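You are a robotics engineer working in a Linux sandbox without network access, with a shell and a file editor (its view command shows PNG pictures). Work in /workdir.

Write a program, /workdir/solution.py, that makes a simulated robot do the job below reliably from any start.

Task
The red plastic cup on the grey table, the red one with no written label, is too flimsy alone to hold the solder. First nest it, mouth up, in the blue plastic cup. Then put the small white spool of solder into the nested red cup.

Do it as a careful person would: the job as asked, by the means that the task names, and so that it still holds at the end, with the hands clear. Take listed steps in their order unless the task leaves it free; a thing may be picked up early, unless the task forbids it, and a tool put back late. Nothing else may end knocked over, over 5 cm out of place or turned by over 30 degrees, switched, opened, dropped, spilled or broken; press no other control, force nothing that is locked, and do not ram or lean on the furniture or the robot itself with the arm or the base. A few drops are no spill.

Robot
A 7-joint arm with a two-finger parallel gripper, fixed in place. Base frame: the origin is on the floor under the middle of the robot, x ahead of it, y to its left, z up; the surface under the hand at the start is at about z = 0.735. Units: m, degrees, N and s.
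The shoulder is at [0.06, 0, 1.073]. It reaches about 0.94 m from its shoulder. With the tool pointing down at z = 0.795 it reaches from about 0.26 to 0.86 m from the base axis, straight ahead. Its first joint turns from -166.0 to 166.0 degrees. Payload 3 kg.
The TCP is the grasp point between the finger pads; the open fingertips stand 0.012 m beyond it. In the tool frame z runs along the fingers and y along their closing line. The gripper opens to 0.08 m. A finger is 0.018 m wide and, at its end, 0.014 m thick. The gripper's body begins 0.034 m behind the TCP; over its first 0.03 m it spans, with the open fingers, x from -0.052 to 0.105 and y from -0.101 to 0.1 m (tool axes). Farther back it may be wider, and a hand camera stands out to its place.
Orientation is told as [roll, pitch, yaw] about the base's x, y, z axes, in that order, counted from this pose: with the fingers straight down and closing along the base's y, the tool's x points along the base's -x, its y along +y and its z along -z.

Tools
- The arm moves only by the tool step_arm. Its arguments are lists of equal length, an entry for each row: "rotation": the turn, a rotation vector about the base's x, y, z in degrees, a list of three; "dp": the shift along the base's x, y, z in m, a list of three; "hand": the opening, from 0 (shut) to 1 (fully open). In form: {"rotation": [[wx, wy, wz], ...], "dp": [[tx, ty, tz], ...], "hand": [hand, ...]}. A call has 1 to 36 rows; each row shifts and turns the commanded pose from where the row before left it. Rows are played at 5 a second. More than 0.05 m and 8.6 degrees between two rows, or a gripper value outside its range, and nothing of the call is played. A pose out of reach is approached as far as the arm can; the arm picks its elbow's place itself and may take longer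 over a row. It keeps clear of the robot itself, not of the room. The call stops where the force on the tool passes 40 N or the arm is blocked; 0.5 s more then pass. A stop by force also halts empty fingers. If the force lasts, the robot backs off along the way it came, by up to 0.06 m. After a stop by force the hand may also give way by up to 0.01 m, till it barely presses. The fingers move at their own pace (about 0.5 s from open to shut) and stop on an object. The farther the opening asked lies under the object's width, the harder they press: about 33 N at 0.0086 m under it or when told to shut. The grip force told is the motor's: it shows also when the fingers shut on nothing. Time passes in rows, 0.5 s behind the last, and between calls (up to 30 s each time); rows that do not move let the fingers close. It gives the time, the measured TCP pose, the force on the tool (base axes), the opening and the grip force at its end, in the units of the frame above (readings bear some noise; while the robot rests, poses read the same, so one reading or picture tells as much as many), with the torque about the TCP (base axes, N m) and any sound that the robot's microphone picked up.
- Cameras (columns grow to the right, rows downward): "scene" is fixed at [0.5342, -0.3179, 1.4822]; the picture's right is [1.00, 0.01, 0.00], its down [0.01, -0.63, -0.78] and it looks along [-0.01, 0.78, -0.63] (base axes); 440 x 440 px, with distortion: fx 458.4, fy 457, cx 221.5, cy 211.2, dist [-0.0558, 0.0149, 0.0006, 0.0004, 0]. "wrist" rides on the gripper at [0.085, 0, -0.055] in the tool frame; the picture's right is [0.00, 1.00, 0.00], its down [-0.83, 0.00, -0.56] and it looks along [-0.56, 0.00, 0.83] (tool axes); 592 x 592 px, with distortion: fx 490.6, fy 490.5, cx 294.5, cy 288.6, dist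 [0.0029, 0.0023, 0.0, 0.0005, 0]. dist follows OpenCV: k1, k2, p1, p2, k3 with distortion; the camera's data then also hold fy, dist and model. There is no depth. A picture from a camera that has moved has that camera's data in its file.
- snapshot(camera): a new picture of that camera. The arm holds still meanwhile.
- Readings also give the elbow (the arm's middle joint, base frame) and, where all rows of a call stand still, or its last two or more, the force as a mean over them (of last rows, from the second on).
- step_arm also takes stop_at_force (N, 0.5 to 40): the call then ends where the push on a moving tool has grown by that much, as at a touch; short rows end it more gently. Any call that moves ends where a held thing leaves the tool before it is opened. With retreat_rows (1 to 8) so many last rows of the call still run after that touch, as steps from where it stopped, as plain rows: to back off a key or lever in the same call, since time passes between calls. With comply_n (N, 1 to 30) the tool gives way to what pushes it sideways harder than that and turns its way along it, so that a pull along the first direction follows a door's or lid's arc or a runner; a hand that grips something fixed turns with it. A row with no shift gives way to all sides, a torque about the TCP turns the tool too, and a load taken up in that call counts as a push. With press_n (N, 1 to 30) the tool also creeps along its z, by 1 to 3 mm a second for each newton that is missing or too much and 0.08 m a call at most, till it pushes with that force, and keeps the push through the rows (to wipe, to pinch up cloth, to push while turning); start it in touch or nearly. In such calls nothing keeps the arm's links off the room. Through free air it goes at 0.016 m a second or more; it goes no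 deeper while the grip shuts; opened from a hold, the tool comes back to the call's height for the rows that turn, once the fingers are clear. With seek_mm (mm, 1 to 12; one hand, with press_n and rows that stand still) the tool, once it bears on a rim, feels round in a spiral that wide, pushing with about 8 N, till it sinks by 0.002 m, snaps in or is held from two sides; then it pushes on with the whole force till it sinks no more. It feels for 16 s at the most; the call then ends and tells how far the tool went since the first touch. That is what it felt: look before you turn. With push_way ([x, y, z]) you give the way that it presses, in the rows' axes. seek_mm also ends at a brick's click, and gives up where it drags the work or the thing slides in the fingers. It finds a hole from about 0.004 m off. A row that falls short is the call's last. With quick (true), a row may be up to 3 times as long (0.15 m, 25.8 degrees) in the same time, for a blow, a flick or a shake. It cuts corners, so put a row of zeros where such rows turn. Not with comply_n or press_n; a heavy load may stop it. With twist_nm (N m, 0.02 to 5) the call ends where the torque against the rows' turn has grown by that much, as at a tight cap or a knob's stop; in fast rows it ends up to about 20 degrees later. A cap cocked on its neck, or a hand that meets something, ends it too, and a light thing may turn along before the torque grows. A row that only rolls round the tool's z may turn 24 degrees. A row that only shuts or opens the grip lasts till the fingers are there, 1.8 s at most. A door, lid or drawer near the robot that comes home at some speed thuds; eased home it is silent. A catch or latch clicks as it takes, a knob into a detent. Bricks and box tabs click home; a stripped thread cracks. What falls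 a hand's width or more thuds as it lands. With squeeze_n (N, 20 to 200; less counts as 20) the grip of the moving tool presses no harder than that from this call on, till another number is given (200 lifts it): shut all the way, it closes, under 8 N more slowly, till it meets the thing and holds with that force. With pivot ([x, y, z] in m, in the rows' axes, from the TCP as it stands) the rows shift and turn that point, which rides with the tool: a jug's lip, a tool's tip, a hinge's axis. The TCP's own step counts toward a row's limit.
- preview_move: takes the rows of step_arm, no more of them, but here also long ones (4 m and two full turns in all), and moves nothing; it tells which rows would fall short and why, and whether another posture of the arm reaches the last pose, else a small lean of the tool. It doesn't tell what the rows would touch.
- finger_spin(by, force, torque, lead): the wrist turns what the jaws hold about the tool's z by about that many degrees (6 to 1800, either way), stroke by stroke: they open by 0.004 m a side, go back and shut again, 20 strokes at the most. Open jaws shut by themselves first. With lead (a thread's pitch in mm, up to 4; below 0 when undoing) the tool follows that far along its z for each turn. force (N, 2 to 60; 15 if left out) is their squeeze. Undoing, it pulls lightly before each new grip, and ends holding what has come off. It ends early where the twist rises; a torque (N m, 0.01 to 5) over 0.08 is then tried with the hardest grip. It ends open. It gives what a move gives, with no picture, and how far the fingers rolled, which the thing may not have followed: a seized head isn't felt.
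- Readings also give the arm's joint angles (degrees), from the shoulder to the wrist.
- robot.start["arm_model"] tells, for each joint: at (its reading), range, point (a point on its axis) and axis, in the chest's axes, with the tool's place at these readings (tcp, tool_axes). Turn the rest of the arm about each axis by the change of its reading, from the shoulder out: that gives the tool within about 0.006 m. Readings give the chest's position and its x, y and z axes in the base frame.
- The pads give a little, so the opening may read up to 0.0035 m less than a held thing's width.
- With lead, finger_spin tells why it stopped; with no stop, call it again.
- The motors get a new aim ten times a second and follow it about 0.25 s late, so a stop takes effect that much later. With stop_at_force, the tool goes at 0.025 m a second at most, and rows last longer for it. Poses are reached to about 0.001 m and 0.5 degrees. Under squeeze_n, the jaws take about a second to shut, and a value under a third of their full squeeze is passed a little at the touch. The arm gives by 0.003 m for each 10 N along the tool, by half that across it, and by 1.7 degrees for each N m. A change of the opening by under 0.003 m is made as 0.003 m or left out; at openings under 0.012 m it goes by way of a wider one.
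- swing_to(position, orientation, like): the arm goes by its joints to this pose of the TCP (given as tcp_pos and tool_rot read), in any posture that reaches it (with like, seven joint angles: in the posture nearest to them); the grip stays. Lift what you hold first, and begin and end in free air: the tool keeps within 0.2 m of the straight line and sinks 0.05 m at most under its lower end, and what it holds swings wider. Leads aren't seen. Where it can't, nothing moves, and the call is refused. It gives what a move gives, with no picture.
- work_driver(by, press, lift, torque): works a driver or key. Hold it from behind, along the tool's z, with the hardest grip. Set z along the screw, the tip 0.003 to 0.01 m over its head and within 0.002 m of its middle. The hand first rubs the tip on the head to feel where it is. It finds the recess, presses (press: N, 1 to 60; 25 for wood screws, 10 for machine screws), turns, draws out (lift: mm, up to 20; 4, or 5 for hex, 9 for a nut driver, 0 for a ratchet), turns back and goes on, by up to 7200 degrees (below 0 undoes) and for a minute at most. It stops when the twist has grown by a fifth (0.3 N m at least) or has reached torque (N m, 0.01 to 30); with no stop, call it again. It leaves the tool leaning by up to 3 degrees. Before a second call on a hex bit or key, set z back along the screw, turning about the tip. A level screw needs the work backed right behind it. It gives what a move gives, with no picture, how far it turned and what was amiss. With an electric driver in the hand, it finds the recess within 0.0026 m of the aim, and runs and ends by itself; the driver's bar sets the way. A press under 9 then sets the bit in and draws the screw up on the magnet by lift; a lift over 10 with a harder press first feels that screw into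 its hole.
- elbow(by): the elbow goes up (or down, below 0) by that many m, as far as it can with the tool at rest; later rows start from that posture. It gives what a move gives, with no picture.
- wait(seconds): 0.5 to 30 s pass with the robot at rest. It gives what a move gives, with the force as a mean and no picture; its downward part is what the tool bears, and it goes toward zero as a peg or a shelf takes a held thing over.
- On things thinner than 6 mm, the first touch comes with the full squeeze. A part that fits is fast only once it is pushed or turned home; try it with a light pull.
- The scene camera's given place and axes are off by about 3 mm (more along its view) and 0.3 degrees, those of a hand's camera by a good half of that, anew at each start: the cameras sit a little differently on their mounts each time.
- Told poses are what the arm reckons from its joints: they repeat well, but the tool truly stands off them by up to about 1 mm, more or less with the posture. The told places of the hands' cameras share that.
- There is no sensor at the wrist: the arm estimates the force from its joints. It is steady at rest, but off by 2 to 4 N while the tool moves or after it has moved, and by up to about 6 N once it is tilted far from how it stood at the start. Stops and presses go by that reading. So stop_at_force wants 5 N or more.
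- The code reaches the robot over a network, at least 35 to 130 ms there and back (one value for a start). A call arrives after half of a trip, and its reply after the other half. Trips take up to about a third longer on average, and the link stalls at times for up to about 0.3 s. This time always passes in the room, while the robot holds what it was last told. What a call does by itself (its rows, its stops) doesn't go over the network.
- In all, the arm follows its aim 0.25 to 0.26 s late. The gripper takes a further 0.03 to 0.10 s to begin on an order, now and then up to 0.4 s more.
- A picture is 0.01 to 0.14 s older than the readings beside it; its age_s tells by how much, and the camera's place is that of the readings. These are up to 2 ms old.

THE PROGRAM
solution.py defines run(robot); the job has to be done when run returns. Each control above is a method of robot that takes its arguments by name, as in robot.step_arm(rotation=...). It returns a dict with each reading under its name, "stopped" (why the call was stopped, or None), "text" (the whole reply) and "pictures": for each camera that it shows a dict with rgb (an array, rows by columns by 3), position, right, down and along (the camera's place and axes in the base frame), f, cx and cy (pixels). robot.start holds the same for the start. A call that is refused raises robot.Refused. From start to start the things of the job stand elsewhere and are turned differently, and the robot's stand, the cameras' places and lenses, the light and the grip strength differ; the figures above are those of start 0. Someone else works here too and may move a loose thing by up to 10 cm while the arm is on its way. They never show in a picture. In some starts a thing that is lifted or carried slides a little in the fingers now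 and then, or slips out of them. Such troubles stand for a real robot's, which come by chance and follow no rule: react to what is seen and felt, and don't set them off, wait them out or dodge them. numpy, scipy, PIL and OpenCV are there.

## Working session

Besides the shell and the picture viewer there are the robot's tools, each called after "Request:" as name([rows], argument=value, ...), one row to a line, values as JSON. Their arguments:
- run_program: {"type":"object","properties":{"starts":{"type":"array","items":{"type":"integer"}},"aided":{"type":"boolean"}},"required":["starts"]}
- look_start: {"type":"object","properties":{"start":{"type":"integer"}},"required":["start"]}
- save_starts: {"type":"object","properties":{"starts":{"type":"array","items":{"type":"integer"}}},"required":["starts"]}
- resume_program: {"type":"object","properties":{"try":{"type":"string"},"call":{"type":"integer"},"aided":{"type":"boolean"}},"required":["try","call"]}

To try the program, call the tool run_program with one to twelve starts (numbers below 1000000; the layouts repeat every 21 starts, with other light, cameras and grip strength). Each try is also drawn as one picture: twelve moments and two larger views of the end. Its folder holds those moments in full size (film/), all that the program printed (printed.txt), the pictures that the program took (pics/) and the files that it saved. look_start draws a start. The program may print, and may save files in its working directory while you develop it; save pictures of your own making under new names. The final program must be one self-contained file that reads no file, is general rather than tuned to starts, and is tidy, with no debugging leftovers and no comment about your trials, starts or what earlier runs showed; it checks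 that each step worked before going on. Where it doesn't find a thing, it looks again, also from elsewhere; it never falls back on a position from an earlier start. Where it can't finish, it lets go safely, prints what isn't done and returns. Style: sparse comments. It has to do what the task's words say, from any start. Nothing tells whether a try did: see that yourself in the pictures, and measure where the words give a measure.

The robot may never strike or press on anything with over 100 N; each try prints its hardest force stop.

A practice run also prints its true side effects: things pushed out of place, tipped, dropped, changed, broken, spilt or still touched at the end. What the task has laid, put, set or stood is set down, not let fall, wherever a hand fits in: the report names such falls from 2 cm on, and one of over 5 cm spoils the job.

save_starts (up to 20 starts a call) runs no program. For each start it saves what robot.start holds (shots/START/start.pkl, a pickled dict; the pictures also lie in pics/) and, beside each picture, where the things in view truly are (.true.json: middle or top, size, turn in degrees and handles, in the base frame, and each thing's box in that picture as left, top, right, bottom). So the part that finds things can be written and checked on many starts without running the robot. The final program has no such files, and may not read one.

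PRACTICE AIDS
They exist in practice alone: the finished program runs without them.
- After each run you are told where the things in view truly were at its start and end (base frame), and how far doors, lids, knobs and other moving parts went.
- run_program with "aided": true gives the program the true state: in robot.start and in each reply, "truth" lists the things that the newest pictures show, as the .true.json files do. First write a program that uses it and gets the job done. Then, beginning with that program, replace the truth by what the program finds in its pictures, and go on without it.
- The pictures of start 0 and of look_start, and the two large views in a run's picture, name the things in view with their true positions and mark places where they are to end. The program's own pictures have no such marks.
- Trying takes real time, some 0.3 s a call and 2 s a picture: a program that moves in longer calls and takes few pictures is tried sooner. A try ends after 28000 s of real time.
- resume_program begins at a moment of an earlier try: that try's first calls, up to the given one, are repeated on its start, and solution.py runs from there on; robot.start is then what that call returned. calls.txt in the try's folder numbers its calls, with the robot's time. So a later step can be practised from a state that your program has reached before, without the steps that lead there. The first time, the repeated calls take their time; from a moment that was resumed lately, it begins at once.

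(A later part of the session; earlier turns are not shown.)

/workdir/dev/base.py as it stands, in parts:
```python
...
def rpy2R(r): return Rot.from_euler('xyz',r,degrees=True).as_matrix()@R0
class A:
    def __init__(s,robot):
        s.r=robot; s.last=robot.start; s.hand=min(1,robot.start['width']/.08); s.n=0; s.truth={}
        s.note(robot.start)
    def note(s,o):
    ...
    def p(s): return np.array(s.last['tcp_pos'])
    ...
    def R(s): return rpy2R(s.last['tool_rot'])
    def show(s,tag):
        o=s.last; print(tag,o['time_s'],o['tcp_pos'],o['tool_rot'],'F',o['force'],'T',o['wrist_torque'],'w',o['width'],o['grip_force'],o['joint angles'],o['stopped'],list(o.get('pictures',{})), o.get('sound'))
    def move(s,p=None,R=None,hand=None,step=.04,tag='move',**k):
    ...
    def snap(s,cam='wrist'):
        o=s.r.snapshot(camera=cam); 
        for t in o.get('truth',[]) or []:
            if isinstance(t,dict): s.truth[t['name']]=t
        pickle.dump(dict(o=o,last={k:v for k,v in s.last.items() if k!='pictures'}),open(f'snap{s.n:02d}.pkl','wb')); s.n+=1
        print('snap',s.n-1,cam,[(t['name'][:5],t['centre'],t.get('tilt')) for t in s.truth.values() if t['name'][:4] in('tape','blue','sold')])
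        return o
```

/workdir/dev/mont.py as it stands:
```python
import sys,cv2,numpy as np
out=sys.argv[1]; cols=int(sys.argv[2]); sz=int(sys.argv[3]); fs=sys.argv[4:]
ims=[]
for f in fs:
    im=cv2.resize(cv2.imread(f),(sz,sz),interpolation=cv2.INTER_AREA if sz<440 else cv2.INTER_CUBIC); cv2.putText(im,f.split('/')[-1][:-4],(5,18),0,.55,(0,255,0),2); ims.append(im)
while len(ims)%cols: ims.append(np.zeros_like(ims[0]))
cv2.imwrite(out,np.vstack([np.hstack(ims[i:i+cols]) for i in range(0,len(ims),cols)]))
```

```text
snap 12 wrist [('taped', [0.335, 0.441, 0.822], 0), ('blue ', [0.335, 0.444, 0.795], 0), ('solde', [0.334, 0.442, 0.892], 0)]
grip 40.4 [0.3346, 0.4417, 0.897] [0.0, -0.4, 0.3] F [-1.0, -1.1, 0.9] T [0.03, 0.03, -0.1] w 0.0637 0.0 [34.9, 11.9, 22.9, 133.4, -8.4, 35.8, 63.8] None [] None
snap 13 wrist [('taped', [0.333, 0.439, 0.822], 0), ('blue ', [0.333, 0.441, 0.795], 0), ('solde', [0.332, 0.441, 0.793], 8)]
move 42.2 [0.3349, 0.4409, 0.99] [0.0, -0.3, 0.3] F [0.3, 0.1, -1.5] T [0.04, 0.05, 0.01] w 0.0637 0.1 [33.6, 1.0, 24.5, 130.3, -1.0, 48.6, 58.5] None [] None
snap 14 wrist [('taped', [0.333, 0.439, 0.822], 0), ('blue ', [0.333, 0.441, 0.795], 0), ('solde', [0.332, 0.441, 0.793], 8)]

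start 93: the program ran to its end; ended at 44 s after 39 calls; force stops 0; side effects: none; picture: runs/008_start93/film.png
truly, at the start (base frame, m): taped plastic cup middle [0.593, 0.356, 0.795], turned 93.0 degrees; blue plastic cup middle [0.335, 0.441, 0.795], turned -134.0 degrees; solder spool middle [0.5, 0.101, 0.75], turned 58.0 degrees
truly, at the end (base frame, m): taped plastic cup middle [0.336, 0.438, 0.822], turned 91.0 degrees; blue plastic cup middle [0.336, 0.441, 0.795], turned -136.0 degrees; solder spool middle [0.335, 0.44, 0.794], turned 59.0 degrees; motor connector middle [0.417, 0.68, 0.745], turned -45.0 degrees; motor cable middle [0.681, 0.449, 0.785]; motor cable middle [0.687, 0.457, 0.791]; motor cable middle [0.694, 0.464, 0.798]; motor cable middle [0.704, 0.47, 0.813]; carton lid middle [0.655, 0.581, 0.77], turned to -0.0 degrees (shut 0.0, open 150.0); small carton middle [0.665, 0.591, 0.753], turned -45.0 degrees; screwdriver middle [0.56, 0.698, 0.747], turned -115.0 degrees
truly, parts that move: carton lid turns from 0 (shut) to 150 (open) degrees: -0 at the start, -0 to -0 on the way, -0 at the end; enable button slides from 0 (shut) to 4 (open) mm: -0 at the start, -0 to -0 on the way, -0 at the end
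7.3, 17.1, -21.1, 145.4, 18.9, 19.6, -0.7] None [] None
snap 7 wrist [('taped', [0.335, 0.44, 0.822], 0), ('blue ', [0.335, 0.443, 0.795], 0), ('solde', [0.5, 0.101, 0.75], 0)]
move 28.3 [0.4997, 0.1014, 0.8095] [0.1, 0.0, -0.1] F [0.5, -0.7, 1.6] T [0.16, 0.08, 0.12] w 0.08 0.1 [37.4, 17.0, -21.1, 145.6, 18.8, 19.4, -0.6] None [] None
snap 8 wrist [('taped', [0.335, 0.44, 0.822], 0), ('blue ', [0.335, 0.443, 0.795], 0), ('solde', [0.5, 0.101, 0.75], 0)]
move 29.6 [0.4995, 0.1014, 0.7551] [0.1, 0.0, -0.1] F [0.8, 1.1, -0.3] T [-0.08, 0.09, 0.11] w 0.08 0.0 [30.6, 26.3, -12.7, 142.7, 26.6, 12.8, -6.8] None [] None
grip 31.2 [0.4993, 0.1012, 0.7551] [0.1, 0.0, -0.1] F [1.2, 1.2, -0.1] T [-0.12, 0.1, 0.07] w 0.0456 28.2 [30.6, 26.3, -12.7, 142.7, 26.7, 12.8, -6.8] None [] None
move 33.6 [0.5004, 0.1007, 0.9302] [0.1, 0.0, -0.1] F [0.3, 0.1, -0.8] T [0.06, -0.01, 0.02] w 0.0456 27.9 [40.6, -3.4, -28.0, 145.8, -2.5, 37.3, 14.7] None [] None
snap 9 wrist [('taped', [0.335, 0.44, 0.822], 0), ('blue ', [0.335, 0.443, 0.795], 0), ('solde', [0.501, 0.101, 0.925], 0)]
move 38.3 [0.3351, 0.441, 0.9303] [0.1, 0.0, -0.1] F [0.9, 0.3, -0.8] T [0.13, 0.13, 0.02] w 0.0456 28.1 [66.6, 7.0, -8.6, 132.7, 1.7, 40.3, 56.9] None [] None
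snap 10 wrist [('taped', [0.335, 0.44, 0.822], 0), ('blue ', [0.335, 0.443, 0.795], 0), ('solde', [0.335, 0.441, 0.926], 0)]
move 39.2 [0.3352, 0.4399, 0.9298] [0.1, 0.0, -0.1] F [0.5, 0.3, -0.1] T [0.11, 0.14, 0.05] w 0.0456 27.6 [66.6, 7.0, -8.6, 132.9, 1.7, 40.1, 56.8] None [] None
snap 11 wrist [('taped', [0.335, 0.44, 0.822], 0), ('blue ', [0.335, 0.443, 0.795], 0), ('solde', [0.336, 0.44, 0.925], 0)]
move 40.7 [0.3356, 0.4406, 0.8973] [0.1, 0.0, -0.1] F [0.3, 1.4, -0.8] T [0.0, 0.05, 0.08] w 0.0456 27.6 [66.1, 10.9, -8.0, 133.5, 2.7, 35.6, 56.1] None [] None
snap 12 wrist [('taped', [0.335, 0.44, 0.822], 0), ('blue ', [0.335, 0.443, 0.795], 0), ('solde', [0.336, 0.441, 0.893], 0)]
grip 42.3 [0.3356, 0.4406, 0.8968] [0.1, 0.0, -0.1] F [0.8, 0.9, 0.3] T [0.02, 0.15, 0.1] w 0.0636 0.0 [66.1, 11.0, -8.0, 133.5, 2.7, 35.6, 56.1] None [] None
snap 13 wrist [('taped', [0.336, 0.438, 0.822], 0), ('blue ', [0.336, 0.441, 0.795], 0), ('solde', [0.335, 0.44, 0.794], 4)]
move 44.0 [0.3343, 0.4391, 0.9904] [0.1, 0.0, -0.1] F [-0.4, 1.1, 0.2] T [-0.1, 0.05, -0.09] w 0.0636 0.1 [65.5, 0.7, -7.5, 130.5, 0.2, 48.7, 58.0] None [] None
snap 14 wrist [('taped', [0.336, 0.438, 0.822], 0), ('blue ', [0.336, 0.441, 0.795], 0), ('solde', [0.335, 0.44, 0.794], 4)]

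start 114: the program ran to its end; ended at 43 s after 39 calls; force stops 0; side effects: none; picture: runs/008_start114/film.png
truly, at the start (base frame, m): taped plastic cup middle [0.593, 0.356, 0.795], turned 93.0 degrees; blue plastic cup middle [0.335, 0.441, 0.795], turned -134.0 degrees; solder spool middle [0.5, 0.101, 0.75], turned 58.0 degrees; emergency stop button middle [0.768, 0.044, 1.09], slid to 0.0 (shut 0.0, open 0.008); enable button middle [0.729, -0.015, 0.853], slid to -0.0 (shut 0.0, open 0.004)
truly, at the end (base frame, m): taped plastic cup middle [0.333, 0.437, 0.822], turned 91.0 degrees; blue plastic cup middle [0.333, 0.44, 0.795], turned -137.0 degrees; solder spool middle [0.332, 0.439, 0.793], turned 55.0 degrees; motor connector middle [0.417, 0.68, 0.745], turned -45.0 degrees; motor cable middle [0.681, 0.449, 0.785]; motor cable middle [0.687, 0.457, 0.791]; motor cable middle [0.694, 0.464, 0.798]; motor cable middle [0.704, 0.47, 0.813]; carton lid middle [0.655, 0.581, 0.77], turned to -0.0 degrees (shut 0.0, open 150.0); small carton middle [0.665, 0.591, 0.753], turned -45.0 degrees; screwdriver middle [0.56, 0.698, 0.747], turned -115.0 degrees
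truly, parts that move: emergency stop button slides from 0 (shut) to 8 (open) mm: 0 at the start, 0 to 0 on the way, 0 at the end; enable button slides from 0 (shut) to 4 (open) mm: -0 at the start, -0 to -0 on the way, -0 at the end; carton lid turns from 0 (shut) to 150 (open) degrees: -0 at the start, -0 to -0 on the way, -0 at the end
3.9, 146.0, -3.5, 18.7, 15.5] None [] None
snap 7 wrist [('taped', [0.335, 0.441, 0.822], 0), ('blue ', [0.335, 0.444, 0.795], 0), ('solde', [0.5, 0.101, 0.75], 0)]
move 27.3 [0.4996, 0.1013, 0.8103] [-0.1, 0.0, 0.0] F [-0.7, 0.0, 1.1] T [-0.12, 0.03, 0.22] w 0.0799 0.0 [8.5, 15.5, 3.9, 146.1, -3.5, 18.5, 15.5] None [] None
snap 8 wrist [('taped', [0.335, 0.441, 0.822], 0), ('blue ', [0.335, 0.444, 0.795], 0), ('solde', [0.5, 0.101, 0.75], 0)]
move 28.6 [0.5005, 0.1008, 0.7547] [-0.1, 0.1, 0.0] F [-0.9, 0.2, 0.7] T [-0.06, -0.11, 0.34] w 0.0799 0.1 [9.8, 25.5, 2.1, 143.6, -5.1, 11.1, 16.7] None [] None
grip 30.2 [0.5003, 0.1009, 0.7547] [-0.1, 0.0, 0.0] F [-0.5, -0.1, 0.4] T [-0.05, 0.0, 0.28] w 0.0459 29.7 [9.9, 25.4, 2.1, 143.6, -5.1, 11.0, 16.8] None [] None
move 32.6 [0.5001, 0.1016, 0.9306] [-0.1, 0.0, 0.0] F [-0.3, -0.2, -2.2] T [-0.02, -0.01, -0.03] w 0.0459 30.3 [7.7, -3.1, 5.3, 145.7, 0.4, 37.4, 12.7] None [] None
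snap 9 wrist [('taped', [0.335, 0.441, 0.822], 0), ('blue ', [0.335, 0.444, 0.795], 0), ('solde', [0.5, 0.102, 0.926], 0)]
move 37.2 [0.3353, 0.4412, 0.9304] [-0.1, 0.0, 0.0] F [0.7, 0.2, -1.7] T [-0.04, 0.06, 0.18] w 0.0459 30.3 [30.0, 8.0, 28.0, 132.5, -5.8, 40.6, 62.2] None [] None
snap 10 wrist [('taped', [0.335, 0.441, 0.822], 0), ('blue ', [0.335, 0.444, 0.795], 0), ('solde', [0.335, 0.441, 0.926], 0)]
move 38.1 [0.3352, 0.4412, 0.9299] [-0.1, 0.0, 0.0] F [0.1, 0.4, -1.9] T [0.01, 0.04, 0.13] w 0.0459 29.4 [30.0, 8.0, 28.0, 132.6, -5.8, 40.6, 62.2] None [] None
snap 11 wrist [('taped', [0.335, 0.441, 0.822], 0), ('blue ', [0.335, 0.444, 0.795], 0), ('solde', [0.335, 0.441, 0.926], 0)]
move 39.6 [0.3343, 0.441, 0.8971] [-0.1, 0.0, 0.0] F [0.4, 0.8, -2.0] T [-0.12, 0.01, 0.33] w 0.0459 29.9 [30.8, 12.2, 26.9, 133.3, -9.3, 36.2, 64.7] None [] None
snap 12 wrist [('taped', [0.335, 0.441, 0.822], 0), ('blue ', [0.335, 0.444, 0.795], 0), ('solde', [0.334, 0.441, 0.893], 0)]
grip 41.1 [0.3344, 0.441, 0.8968] [-0.1, 0.0, 0.0] F [0.5, 1.0, -0.6] T [-0.16, -0.06, 0.27] w 0.0636 0.1 [30.8, 12.2, 26.9, 133.3, -9.4, 36.2, 64.7] None [] None
snap 13 wrist [('taped', [0.333, 0.437, 0.822], 0), ('blue ', [0.333, 0.44, 0.795], 0), ('solde', [0.332, 0.439, 0.793], 8)]
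move 42.8 [0.3354, 0.4416, 0.9903] [0.0, 0.0, 0.0] F [-0.3, 0.2, -1.1] T [-0.07, 0.0, 0.05] w 0.0636 0.0 [29.4, 1.3, 28.7, 129.9, -0.8, 49.0, 58.6] None [] None
snap 14 wrist [('taped', [0.333, 0.437, 0.822], 0), ('blue ', [0.333, 0.44, 0.795], 0), ('solde', [0.332, 0.439, 0.793], 8)]

start 135: the program ran to its end; ended at 42 s after 39 calls; force stops 0; side effects: none; picture: runs/008_start135/film.png
truly, at the start (base frame, m): taped plastic cup middle [0.593, 0.356, 0.795], turned 93.0 degrees; blue plastic cup middle [0.335, 0.441, 0.795], turned -134.0 degrees; solder spool middle [0.5, 0.101, 0.75], turned 58.0 degrees; emergency stop button middle [0.768, 0.044, 1.09], slid to 0.0 (shut 0.0, open 0.008); enable button middle [0.729, -0.015, 0.853], slid to -0.0 (shut 0.0, open 0.004)
truly, at the end (base frame, m): taped plastic cup middle [0.332, 0.436, 0.822], turned 91.0 degrees; blue plastic cup middle [0.332, 0.439, 0.795], turned -135.0 degrees; solder spool middle [0.331, 0.438, 0.794], turned 57.0 degrees; motor connector middle [0.416, 0.68, 0.745], turned -45.0 degrees; motor cable middle [0.681, 0.449, 0.785]; motor cable middle [0.687, 0.457, 0.791]; motor cable middle [0.694, 0.464, 0.798]; motor cable middle [0.704, 0.471, 0.813]; carton lid middle [0.655, 0.582, 0.77], turned to -0.0 degrees (shut 0.0, open 150.0); small carton middle [0.664, 0.591, 0.753], turned -45.0 degrees; screwdriver middle [0.559, 0.698, 0.747], turned -115.0 degrees
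truly, parts that move: emergency stop button slides from 0 (shut) to 8 (open) mm: 0 at the start, 0 to 0 on the way, 0 at the end; enable button slides from 0 (shut) to 4 (open) mm: -0 at the start, -0 to -0 on the way, -0 at the end; carton lid turns from 0 (shut) to 150 (open) degrees: -0 at the start, -0 to -0 on the way, -0 at the end
6, 6.1, 146.1, -5.2, 18.4, 16.6] None [] None
snap 7 wrist [('taped', [0.335, 0.44, 0.822], 0), ('blue ', [0.335, 0.443, 0.795], 0), ('solde', [0.5, 0.101, 0.75], 0)]
move 27.1 [0.5, 0.1012, 0.8091] [0.0, -0.1, 0.2] F [1.1, 0.3, 0.0] T [0.05, 0.08, -0.02] w 0.0796 0.1 [5.9, 15.8, 6.1, 146.1, -5.3, 18.1, 16.6] None [] None
snap 8 wrist [('taped', [0.335, 0.44, 0.822], 0), ('blue ', [0.335, 0.443, 0.795], 0), ('solde', [0.5, 0.101, 0.75], 0)]
move 28.3 [0.5005, 0.1012, 0.7547] [0.0, -0.1, 0.1] F [2.2, 0.1, -1.6] T [0.2, 0.08, 0.09] w 0.0796 0.1 [8.0, 25.5, 3.5, 143.6, -7.7, 11.0, 18.5] None [] None
grip 29.9 [0.5002, 0.1009, 0.7549] [0.0, -0.1, -0.2] F [-0.4, -1.0, -1.1] T [0.07, -0.13, 0.15] w 0.0457 36.0 [8.2, 25.4, 3.2, 143.7, -7.6, 10.9, 18.9] None [] None
move 32.2 [0.4999, 0.1004, 0.9308] [0.0, -0.1, -0.2] F [1.5, -0.7, -3.6] T [0.15, 0.17, 0.0] w 0.0457 36.3 [4.9, -3.3, 8.0, 145.9, 0.8, 37.2, 12.6] None [] None
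snap 9 wrist [('taped', [0.335, 0.44, 0.822], 0), ('blue ', [0.335, 0.443, 0.795], 0), ('solde', [0.499, 0.1, 0.927], 0)]
move 36.7 [0.335, 0.4407, 0.9301] [0.1, 0.0, -0.2] F [0.2, -1.2, -1.8] T [0.28, 0.08, 0.01] w 0.0457 36.9 [27.4, 8.0, 30.6, 132.8, -6.3, 40.4, 62.8] None [] None
snap 10 wrist [('taped', [0.335, 0.44, 0.822], 0), ('blue ', [0.335, 0.443, 0.795], 0), ('solde', [0.335, 0.44, 0.925], 0)]
move 37.5 [0.3349, 0.4401, 0.9303] [0.1, -0.1, -0.2] F [-0.1, -1.2, -1.4] T [0.25, 0.13, 0.09] w 0.0457 36.0 [27.3, 7.9, 30.6, 132.9, -6.2, 40.3, 62.6] None [] None
snap 11 wrist [('taped', [0.335, 0.44, 0.822], 0), ('blue ', [0.335, 0.443, 0.795], 0), ('solde', [0.335, 0.439, 0.926], 0)]
move 38.9 [0.3348, 0.4399, 0.8976] [0.1, -0.1, -0.3] F [-0.1, 1.1, -0.9] T [-0.06, 0.03, 0.03] w 0.0457 36.0 [28.3, 12.2, 29.2, 133.6, -10.1, 36.0, 65.4] None [] None
snap 12 wrist [('taped', [0.335, 0.44, 0.822], 0), ('blue ', [0.335, 0.443, 0.795], 0), ('solde', [0.335, 0.439, 0.893], 0)]
grip 40.3 [0.3348, 0.4398, 0.8977] [0.1, -0.1, -0.3] F [0.5, 1.3, 0.3] T [-0.1, 0.07, 0.02] w 0.0637 0.0 [28.3, 12.2, 29.2, 133.6, -10.1, 36.0, 65.4] None [] None
snap 13 wrist [('taped', [0.332, 0.436, 0.822], 0), ('blue ', [0.332, 0.439, 0.795], 0), ('solde', [0.331, 0.438, 0.794], 8)]
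move 42.0 [0.3346, 0.4401, 0.9898] [0.1, -0.1, -0.3] F [0.2, -0.6, -2.2] T [0.14, -0.02, -0.04] w 0.0637 0.0 [26.8, 1.0, 31.3, 130.4, -0.6, 48.6, 58.7] None [] None
snap 14 wrist [('taped', [0.332, 0.436, 0.822], 0), ('blue ', [0.332, 0.439, 0.795], 0), ('solde', [0.331, 0.438, 0.794], 8)]
```

```bash
cd /workdir/runs; for s in 16 37 58 79 100 121 30 51 72 93 114 135; do echo "== $s: $(grep -E '^snap [0-6] ' 008_start$s/printed.txt | sed -E "s/snap ([0-9]+) wrist \[\('taped', \[([^]]*)\], ([0-9]+)\), \('blue ', \[([^]]*)\].*/\1:\2 t\3/" | tr -d ' ' | tr '\n' ' ')"; done; grep -E "^(snap [0-5] |move)" 008_start100/printed.txt | head -14 | cut -c1-130; grep -c stopped 008*/printed.txt | tr '\n' ' '; grep -h "stopped" 008*/printed.txt | cut -c1-60 | head -12
```

```text
== 16: 0:0.613,0.423,0.795t0 1:0.613,0.423,0.795t0 2:0.612,0.424,0.941t0 3:0.375,0.499,0.943t1 4:0.375,0.499,0.942t1 5:0.375,0.499,0.823t1 6:0.374,0.499,0.823t0 
== 37: 0:0.613,0.423,0.795t0 1:0.613,0.423,0.795t0 2:0.613,0.423,0.939t0 3:0.375,0.499,0.941t0 4:0.376,0.499,0.94t0 5:0.376,0.499,0.823t0 6:0.376,0.499,0.823t0 
== 58: 0:0.613,0.423,0.795t0 1:0.613,0.423,0.795t0 2:0.613,0.423,0.942t0 3:0.375,0.499,0.942t0 4:0.375,0.499,0.942t0 5:0.375,0.499,0.824t0 6:0.375,0.499,0.824t0 
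== 79: 0:0.613,0.423,0.795t0 1:0.613,0.423,0.795t0 2:0.613,0.422,0.941t0 3:0.375,0.499,0.941t0 4:0.375,0.499,0.941t0 5:0.375,0.5,0.824t1 6:0.375,0.499,0.824t0 
== 100: 0:0.613,0.423,0.795t0 1:0.613,0.423,0.795t0 2:0.611,0.423,0.94t0 3:0.374,0.499,0.941t0 4:0.376,0.499,0.939t0 5:0.376,0.499,0.823t0 6:0.371,0.528,0.826t7 
== 121: 0:0.613,0.423,0.795t0 1:0.613,0.423,0.795t0 2:0.613,0.424,0.941t0 3:0.375,0.499,0.943t0 4:0.375,0.499,0.941t0 5:0.374,0.499,0.824t0 6:0.374,0.499,0.824t0 
== 30: 0:0.593,0.356,0.795t0 1:0.593,0.356,0.795t0 2:0.593,0.356,0.941t0 3:0.335,0.441,0.941t0 4:0.336,0.441,0.941t0 5:0.335,0.441,0.822t0 6:0.335,0.441,0.822t0 
== 51: 0:0.593,0.356,0.795t0 1:0.593,0.356,0.795t0 2:0.594,0.356,0.94t0 3:0.334,0.442,0.94t0 4:0.336,0.441,0.942t0 5:0.335,0.44,0.822t0 6:0.335,0.44,0.822t0 
== 72: 0:0.593,0.356,0.795t0 1:0.593,0.356,0.795t0 2:0.593,0.356,0.941t0 3:0.336,0.442,0.94t0 4:0.335,0.44,0.941t0 5:0.335,0.441,0.822t0 6:0.335,0.441,0.822t0 
== 93: 0:0.593,0.356,0.795t0 1:0.593,0.356,0.795t0 2:0.594,0.356,0.942t0 3:0.335,0.442,0.941t0 4:0.334,0.44,0.942t0 5:0.335,0.441,0.822t0 6:0.335,0.44,0.822t0 
== 114: 0:0.593,0.356,0.795t0 1:0.593,0.356,0.795t0 2:0.593,0.357,0.94t0 3:0.335,0.441,0.942t0 4:0.336,0.441,0.941t0 5:0.335,0.441,0.822t0 6:0.335,0.441,0.822t0 
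== 135: 0:0.593,0.356,0.795t0 1:0.593,0.356,0.795t0 2:0.593,0.355,0.941t0 3:0.336,0.441,0.941t0 4:0.335,0.441,0.941t0 5:0.335,0.44,0.822t0 6:0.335,0.44,0.822t0 
move 0.8 [0.3962, 0.2801, 1.1501] [0.0, 0.0, 0.1] F [0.3, -0.2, -1.7] T [0.11, 0.08, -0.11] w 0.08 0.0 [39.5, -21.9, 0.2, 129.8, 0
move 3.1 [0.6125, 0.4685, 1.0993] [-8.1, 0.2, 0.0] F [0.6, 1.3, -1.5] T [0.0, 0.04, 0.01] w 0.0324 0.0 [40.9, 40.2, 1.9, 54.5, -7.
move 4.7 [0.6138, 0.473, 0.9004] [-8.0, 0.1, -0.1] F [0.3, -0.2, 0.0] T [0.09, -0.01, -0.07] w 0.0324 0.0 [40.6, 46.3, 1.8, 73.2, 
snap 0 wrist [('taped', [0.613, 0.423, 0.795], 0), ('blue ', [0.375, 0.499, 0.795], 0), ('solde', [0.559, 0.123, 0.75], 0)]
move 5.6 [0.6128, 0.4736, 0.9] [-8.0, 0.1, 0.0] F [1.1, -0.3, 0.1] T [0.06, 0.18, -0.1] w 0.0324 0.0 [40.7, 46.2, 1.8, 73.5, -7.9,
snap 1 wrist [('taped', [0.613, 0.423, 0.795], 0), ('blue ', [0.375, 0.499, 0.795], 0), ('solde', [0.559, 0.123, 0.75], 0)]
move 6.9 [0.6132, 0.4683, 0.8435] [-8.0, 0.1, 0.0] F [0.8, 1.2, -0.2] T [-0.14, 0.04, -0.05] w 0.0324 0.1 [40.4, 50.2, 1.6, 75.1, 
move 10.7 [0.6133, 0.4685, 0.9892] [-8.0, 0.1, 0.0] F [1.3, 2.2, -0.8] T [-0.17, 0.25, -0.12] w 0.0025 26.1 [40.4, 40.6, 2.0, 69.9
snap 2 wrist [('taped', [0.611, 0.423, 0.94], 0), ('blue ', [0.375, 0.499, 0.795], 0), ('solde', [0.559, 0.123, 0.75], 0)]
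move 14.0 [0.3765, 0.5437, 0.9921] [-8.0, 0.0, -0.1] F [-0.9, 0.8, -0.9] T [0.06, -0.11, -0.06] w 0.0025 26.0 [53.4, 22.3, 8.4, 98
snap 3 wrist [('taped', [0.374, 0.499, 0.941], 0), ('blue ', [0.375, 0.499, 0.795], 0), ('solde', [0.559, 0.123, 0.75], 0)]
move 14.9 [0.3776, 0.5444, 0.9894] [-8.0, 0.1, -0.1] F [0.1, 0.3, -1.3] T [0.07, 0.11, -0.13] w 0.0025 25.5 [53.4, 22.6, 8.4, 98.7
snap 4 wrist [('taped', [0.376, 0.499, 0.939], 0), ('blue ', [0.375, 0.499, 0.795], 0), ('solde', [0.559, 0.123, 0.75], 0)]
move 16.6 [0.3776, 0.5434, 0.8893] [-8.0, 0.1, 0.0] F [0.7, 2.3, -0.2] T [-0.18, 0.09, -0.12] w 0.0025 26.1 [55.6, 30.1, 5.6, 102.
008_start100/printed.txt:1 008_start114/printed.txt:1 008_start121/printed.txt:1 008_start135/printed.txt:1 008_start16/printed.txt:1 008_start30/printed.txt:1 008_start37/printed.txt:1 008_start51/printed.txt:1 008_start58/printed.txt:1 008_start72/printed.txt:1 008_start79/printed.txt:1 008_start93/printed.txt:1 move 18.5 [0.3774, 0.5439, 0.8737] [-8.0, 0.1, -0.1] F [0.5,
move 19.4 [0.3355, 0.4865, 0.8704] [-8.1, 0.3, -0.2] F [-0.4
move 18.6 [0.3748, 0.5432, 0.8718] [-8.0, 0.1, 0.0] F [0.0, 
move 19.6 [0.3346, 0.4868, 0.8709] [-8.0, 0.1, 0.1] F [1.6, 
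move 19.9 [0.3771, 0.5438, 0.8717] [-8.1, -0.1, -0.1] F [-1.
move 20.1 [0.3349, 0.4864, 0.8709] [-8.1, 0.1, 0.0] F [-0.9,
move 19.6 [0.3759, 0.544, 0.8732] [-7.9, 0.0, 0.1] F [-1.5, 
move 20.1 [0.335, 0.486, 0.871] [-8.1, 0.0, -0.1] F [0.7, -0
move 19.4 [0.3756, 0.5443, 0.8724] [-8.0, 0.0, -0.1] F [1.3,
move 19.2 [0.3349, 0.4865, 0.8707] [-7.9, 0.2, -0.2] F [0.6,
move 21.9 [0.3753, 0.5456, 0.8725] [-8.1, 0.0, 0.1] F [-1.6,
move 20.1 [0.3347, 0.4859, 0.8701] [-8.2, 0.0, 0.0] F [0.1, 
```

```bash
cd /workdir/runs; sed -n '8p;16,21p' 008_start100/printed.txt | cut -c1-140; sed -n '8p;16,20p' 008_start16/printed.txt | cut -c1-140; cd 008_start100/pics; python3 /workdir/dev/mont.py /workdir/pics/m.png 4 440 $(ls *wrist.png | sed -n '2p;4p;6,9p;12p;16p')
```

```text
grip 8.5 [0.6132, 0.4683, 0.8438] [-8.0, 0.1, 0.0] F [0.6, 1.2, 0.2] T [-0.13, 0.07, -0.04] w 0.0025 26.0 [40.4, 50.1, 1.6, 75.2, -8.2, 60.4
move 18.5 [0.3774, 0.5439, 0.8737] [-8.0, 0.1, -0.1] F [0.5, 0.0, 1.0] T [0.11, 0.12, -0.01] w 0.0025 25.9 [55.6, 31.7, 5.5, 102.8, -8.4, 53
snap 5 wrist [('taped', [0.376, 0.499, 0.823], 0), ('blue ', [0.377, 0.501, 0.795], 0), ('solde', [0.559, 0.123, 0.75], 0)]
grip 19.8 [0.3774, 0.5439, 0.8737] [-8.0, 0.1, -0.1] F [0.6, 0.1, 0.4] T [0.12, 0.11, 0.0] w 0.0175 0.2 [55.6, 31.7, 5.5, 102.8, -8.5, 53.1,
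move 20.8 [0.3772, 0.5504, 0.9504] [-8.0, 0.1, -0.1] F [-0.2, 0.2, 0.6] T [0.0, 0.02, -0.1] w 0.0175 0.2 [55.5, 26.1, 6.3, 99.3, -7.4, 62.0,
snap 6 wrist [('taped', [0.371, 0.528, 0.826], 7), ('blue ', [0.373, 0.533, 0.798], 7), ('solde', [0.559, 0.123, 0.75], 0)]
move 23.9 [0.5398, 0.124, 0.9497] [0.1, 0.2, 0.4] F [0.8, 1.0, -0.7] T [-0.01, 0.1, -0.03] w 0.0796 0.0 [25.2, 1.3, -10.8, 136.7, 0.6, 42.2,
grip 9.2 [0.6123, 0.4687, 0.844] [-8.1, -0.1, -0.1] F [-0.6, 3.1, -0.4] T [-0.22, -0.22, -0.09] w 0.0027 31.3 [47.7, 50.4, -8.5, 75.4, 0.5, 
move 19.9 [0.3771, 0.5438, 0.8717] [-8.1, -0.1, -0.1] F [-1.0, 0.6, 1.4] T [-0.15, -0.37, -0.04] w 0.0027 30.8 [64.1, 31.7, -3.8, 102.9, -2.
snap 5 wrist [('taped', [0.375, 0.499, 0.823], 1), ('blue ', [0.376, 0.501, 0.795], 1), ('solde', [0.559, 0.123, 0.75], 0)]
grip 21.7 [0.377, 0.5439, 0.8717] [-8.1, -0.1, -0.1] F [-1.0, 0.7, 1.0] T [-0.15, -0.35, -0.03] w 0.0177 0.1 [64.1, 31.7, -3.8, 102.9, -2.6,
move 22.7 [0.3773, 0.5518, 0.9498] [-8.1, -0.1, -0.1] F [-0.6, 1.1, -1.6] T [-0.08, -0.14, 0.07] w 0.0177 0.1 [64.1, 26.2, -3.4, 99.1, -2.9,
snap 6 wrist [('taped', [0.374, 0.499, 0.823], 0), ('blue ', [0.375, 0.501, 0.795], 0), ('solde', [0.559, 0.123, 0.75], 0)]
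```

View /workdir/pics/m.png

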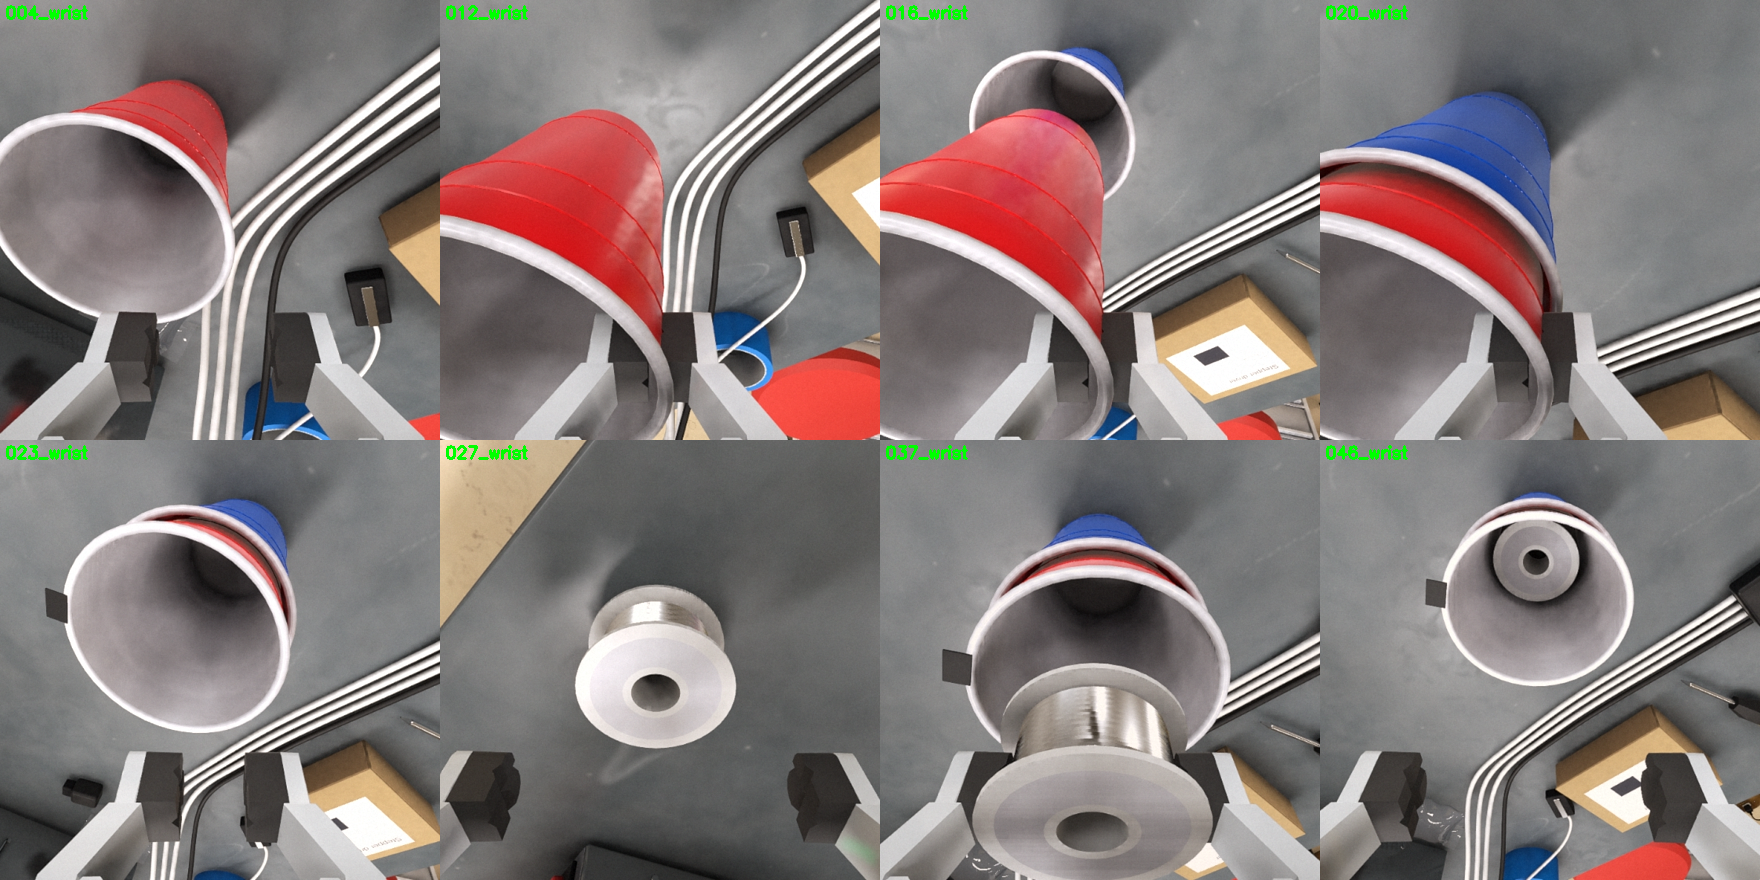

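```bash
cd /workdir; sed -i 's/^    def show(s,tag):/    def show(s,tag):\n        import sys; sys.stdout=s.log/; s/^        s.note(robot.start)/        s.log=open("log.txt","w",buffering=1); s.note(robot.start)/' dev/base.py; cat dev/base.py > solution.py; cat >> solution.py <<'E'
def run(robot):
    a=A(robot)
    T=lambda n: np.array([t for k,t in a.truth.items() if k.startswith(n)][0]['centre'])
    az=np.mean([np.degrees(np.arctan2(T(n)[1],T(n)[0]-.06)) for n in ('tape','blue','sold')])
    a.move([a.p[0],a.p[1],1.3])
    for d in (35,0,-35):
        t=az+d
        a.move([.06+.36*np.cos(np.radians(t)),.36*np.sin(np.radians(t)),1.38],rpy2R([0,0,t])); a.snap()
    a.snap('scene')
E
```

```text
(no output)
```

Request:
run_program(starts=[42,43,44,46,48,49,53,57], aided=true)

```text
start 42: the program ran to its end; ended at 8 s after 8 calls; force stops 0; side effects: none; picture: runs/009_start42/film.png
truly, at the start (base frame, m): taped plastic cup middle [0.723, 0.219, 0.795], turned -45.0 degrees; blue plastic cup middle [0.487, 0.552, 0.795], turned 138.0 degrees; solder spool middle [0.607, 0.148, 0.75], turned -15.0 degrees; emergency stop button middle [0.804, 0.08, 1.09], slid to 0.0 (shut 0.0, open 0.008); enable button middle [0.764, 0.021, 0.853], slid to -0.0 (shut 0.0, open 0.004)
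truly, at the end (base frame, m): taped plastic cup middle [0.723, 0.219, 0.795], turned -45.0 degrees; blue plastic cup middle [0.487, 0.552, 0.795], turned 138.0 degrees; solder spool middle [0.607, 0.148, 0.75], turned -15.0 degrees
truly, parts that move: emergency stop button slides from 0 (shut) to 8 (open) mm: 0 at the start, 0 to 0 on the way, 0 at the end; enable button slides from 0 (shut) to 4 (open) mm: -0 at the start, -0 to -0 on the way, -0 at the end

start 43: the program ran to its end; ended at 10 s after 8 calls; force stops 0; side effects: none; picture: runs/009_start43/film.png
truly, at the start (base frame, m): taped plastic cup middle [0.306, 0.666, 0.795], turned 0.0 degrees; blue plastic cup middle [0.054, 0.579, 0.795], turned -115.0 degrees; solder spool middle [0.181, 0.586, 0.75], turned 49.0 degrees
truly, at the end (base frame, m): taped plastic cup middle [0.306, 0.666, 0.795], turned 0.0 degrees; blue plastic cup middle [0.054, 0.579, 0.795], turned -115.0 degrees; solder spool middle [0.181, 0.586, 0.75], turned 49.0 degrees

start 44: the program ran to its end; ended at 10 s after 8 calls; force stops 0; side effects: none; picture: runs/009_start44/film.png
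truly, at the start (base frame, m): taped plastic cup middle [0.356, 0.616, 0.795], turned 0.0 degrees; blue plastic cup middle [0.116, 0.49, 0.795], turned -21.0 degrees; solder spool middle [0.373, 0.42, 0.75], turned 159.0 degrees; emergency stop button middle [0.512, 0.575, 1.09], slid to 0.0 (shut 0.0, open 0.008); enable button middle [0.526, 0.505, 0.853], slid to -0.0 (shut 0.0, open 0.004); drive cabinet middle [0.537, 0.707, 0.905], turned 17.0 degrees; cabinet mains switch middle [0.527, 0.509, 0.762], turned to 10.0 degrees (shut -10.0, open 10.0)
truly, at the end (base frame, m): taped plastic cup middle [0.356, 0.616, 0.795], turned 0.0 degrees; blue plastic cup middle [0.116, 0.49, 0.795], turned -21.0 degrees; solder spool middle [0.373, 0.42, 0.75], turned 159.0 degrees
truly, parts that move: emergency stop button slides from 0 (shut) to 8 (open) mm: 0 at the start, 0 to 0 on the way, 0 at the end; enable button slides from 0 (shut) to 4 (open) mm: -0 at the start, -0 to -0 on the way, -0 at the end; cabinet mains switch turns from -10 (shut) to 10 (open) degrees: 10 at the start, 10 to 10 on the way, 10 at the end

start 46: the program ran to its end; ended at 9 s after 8 calls; force stops 0; side effects: none; picture: runs/009_start46/film.png
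truly, at the start (base frame, m): taped plastic cup middle [0.306, 0.616, 0.795], turned 0.0 degrees; blue plastic cup middle [0.218, 0.461, 0.795], turned -9.0 degrees; solder spool middle [0.428, 0.43, 0.75], turned -86.0 degrees; emergency stop button middle [0.462, 0.575, 1.09], slid to 0.0 (shut 0.0, open 0.008); motor cable middle [0.115, 0.83, 0.813]; motor cable middle [0.114, 0.799, 0.785]; motor cable middle [0.113, 0.809, 0.791]; motor cable middle [0.112, 0.819, 0.798]; inlet connector middle [0.248, 0.689, 0.747], turned 30.0 degrees
truly, at the end (base frame, m): taped plastic cup middle [0.306, 0.616, 0.795], turned 0.0 degrees; blue plastic cup middle [0.218, 0.461, 0.795], turned -9.0 degrees; solder spool middle [0.428, 0.43, 0.75], turned -86.0 degrees
truly, parts that move: emergency stop button slides from 0 (shut) to 8 (open) mm: 0 at the start, 0 to 0 on the way, 0 at the end

start 48: the program ran to its end; ended at 8 s after 8 calls; force stops 0; side effects: none; picture: runs/009_start48/film.png
truly, at the start (base frame, m): taped plastic cup middle [0.687, 0.255, 0.795], turned -45.0 degrees; blue plastic cup middle [0.351, 0.4, 0.795], turned -146.0 degrees; solder spool middle [0.637, 0.024, 0.75], turned 11.0 degrees; emergency stop button middle [0.768, 0.115, 1.09], slid to 0.0 (shut 0.0, open 0.008); enable button middle [0.729, 0.056, 0.853], slid to -0.0 (shut 0.0, open 0.004)
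truly, at the end (base frame, m): taped plastic cup middle [0.687, 0.255, 0.795], turned -45.0 degrees; blue plastic cup middle [0.351, 0.4, 0.795], turned -146.0 degrees; solder spool middle [0.637, 0.024, 0.75], turned 11.0 degrees
truly, parts that move: emergency stop button slides from 0 (shut) to 8 (open) mm: 0 at the start, 0 to 0 on the way, 0 at the end; enable button slides from 0 (shut) to 4 (open) mm: -0 at the start, -0 to -0 on the way, -0 at the end

start 49: the program ran to its end; ended at 11 s after 8 calls; force stops 0; side effects: none; picture: runs/009_start49/film.png
truly, at the start (base frame, m): taped plastic cup middle [0.356, 0.666, 0.795], turned 0.0 degrees; blue plastic cup middle [0.095, 0.697, 0.795], turned 1.0 degrees; solder spool middle [0.575, 0.485, 0.75], turned -176.0 degrees; emergency stop button middle [0.512, 0.625, 1.09], slid to 0.0 (shut 0.0, open 0.008); enable button middle [0.526, 0.555, 0.853], slid to -0.0 (shut 0.0, open 0.004)
truly, at the end (base frame, m): taped plastic cup middle [0.356, 0.666, 0.795], turned 0.0 degrees; blue plastic cup middle [0.095, 0.697, 0.795], turned 1.0 degrees; solder spool middle [0.575, 0.485, 0.75], turned -176.0 degrees
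truly, parts that move: emergency stop button slides from 0 (shut) to 8 (open) mm: 0 at the start, 0 to 0 on the way, 0 at the end; enable button slides from 0 (shut) to 4 (open) mm: -0 at the start, -0 to -0 on the way, -0 at the end

start 53: the program ran to its end; ended at 11 s after 8 calls; force stops 0; side effects: none; picture: runs/009_start53/film.png
truly, at the start (base frame, m): taped plastic cup middle [0.356, 0.616, 0.795], turned 0.0 degrees; blue plastic cup middle [0.007, 0.408, 0.795], turned -21.0 degrees; solder spool middle [0.277, 0.485, 0.75], turned 2.0 degrees; emergency stop button middle [0.512, 0.575, 1.09], slid to 0.0 (shut 0.0, open 0.008)
truly, at the end (base frame, m): taped plastic cup middle [0.356, 0.616, 0.795], turned 0.0 degrees; blue plastic cup middle [0.007, 0.408, 0.795], turned -21.0 degrees; solder spool middle [0.277, 0.485, 0.75], turned 2.0 degrees
truly, parts that move: emergency stop button slides from 0 (shut) to 8 (open) mm: 0 at the start, 0 to 0 on the way, 0 at the end

start 57: the program ran to its end; ended at 8 s after 8 calls; force stops 0; side effects: none; picture: runs/009_start57/film.png
truly, at the start (base frame, m): taped plastic cup middle [0.597, 0.426, 0.795], turned -1.0 degrees; blue plastic cup middle [0.307, 0.485, 0.795], turned 41.0 degrees; solder spool middle [0.67, 0.008, 0.75], turned -38.0 degrees
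truly, at the end (base frame, m): taped plastic cup middle [0.597, 0.426, 0.795], turned -1.0 degrees; blue plastic cup middle [0.307, 0.485, 0.795], turned 41.0 degrees; solder spool middle [0.67, 0.008, 0.75], turned -38.0 degrees
```

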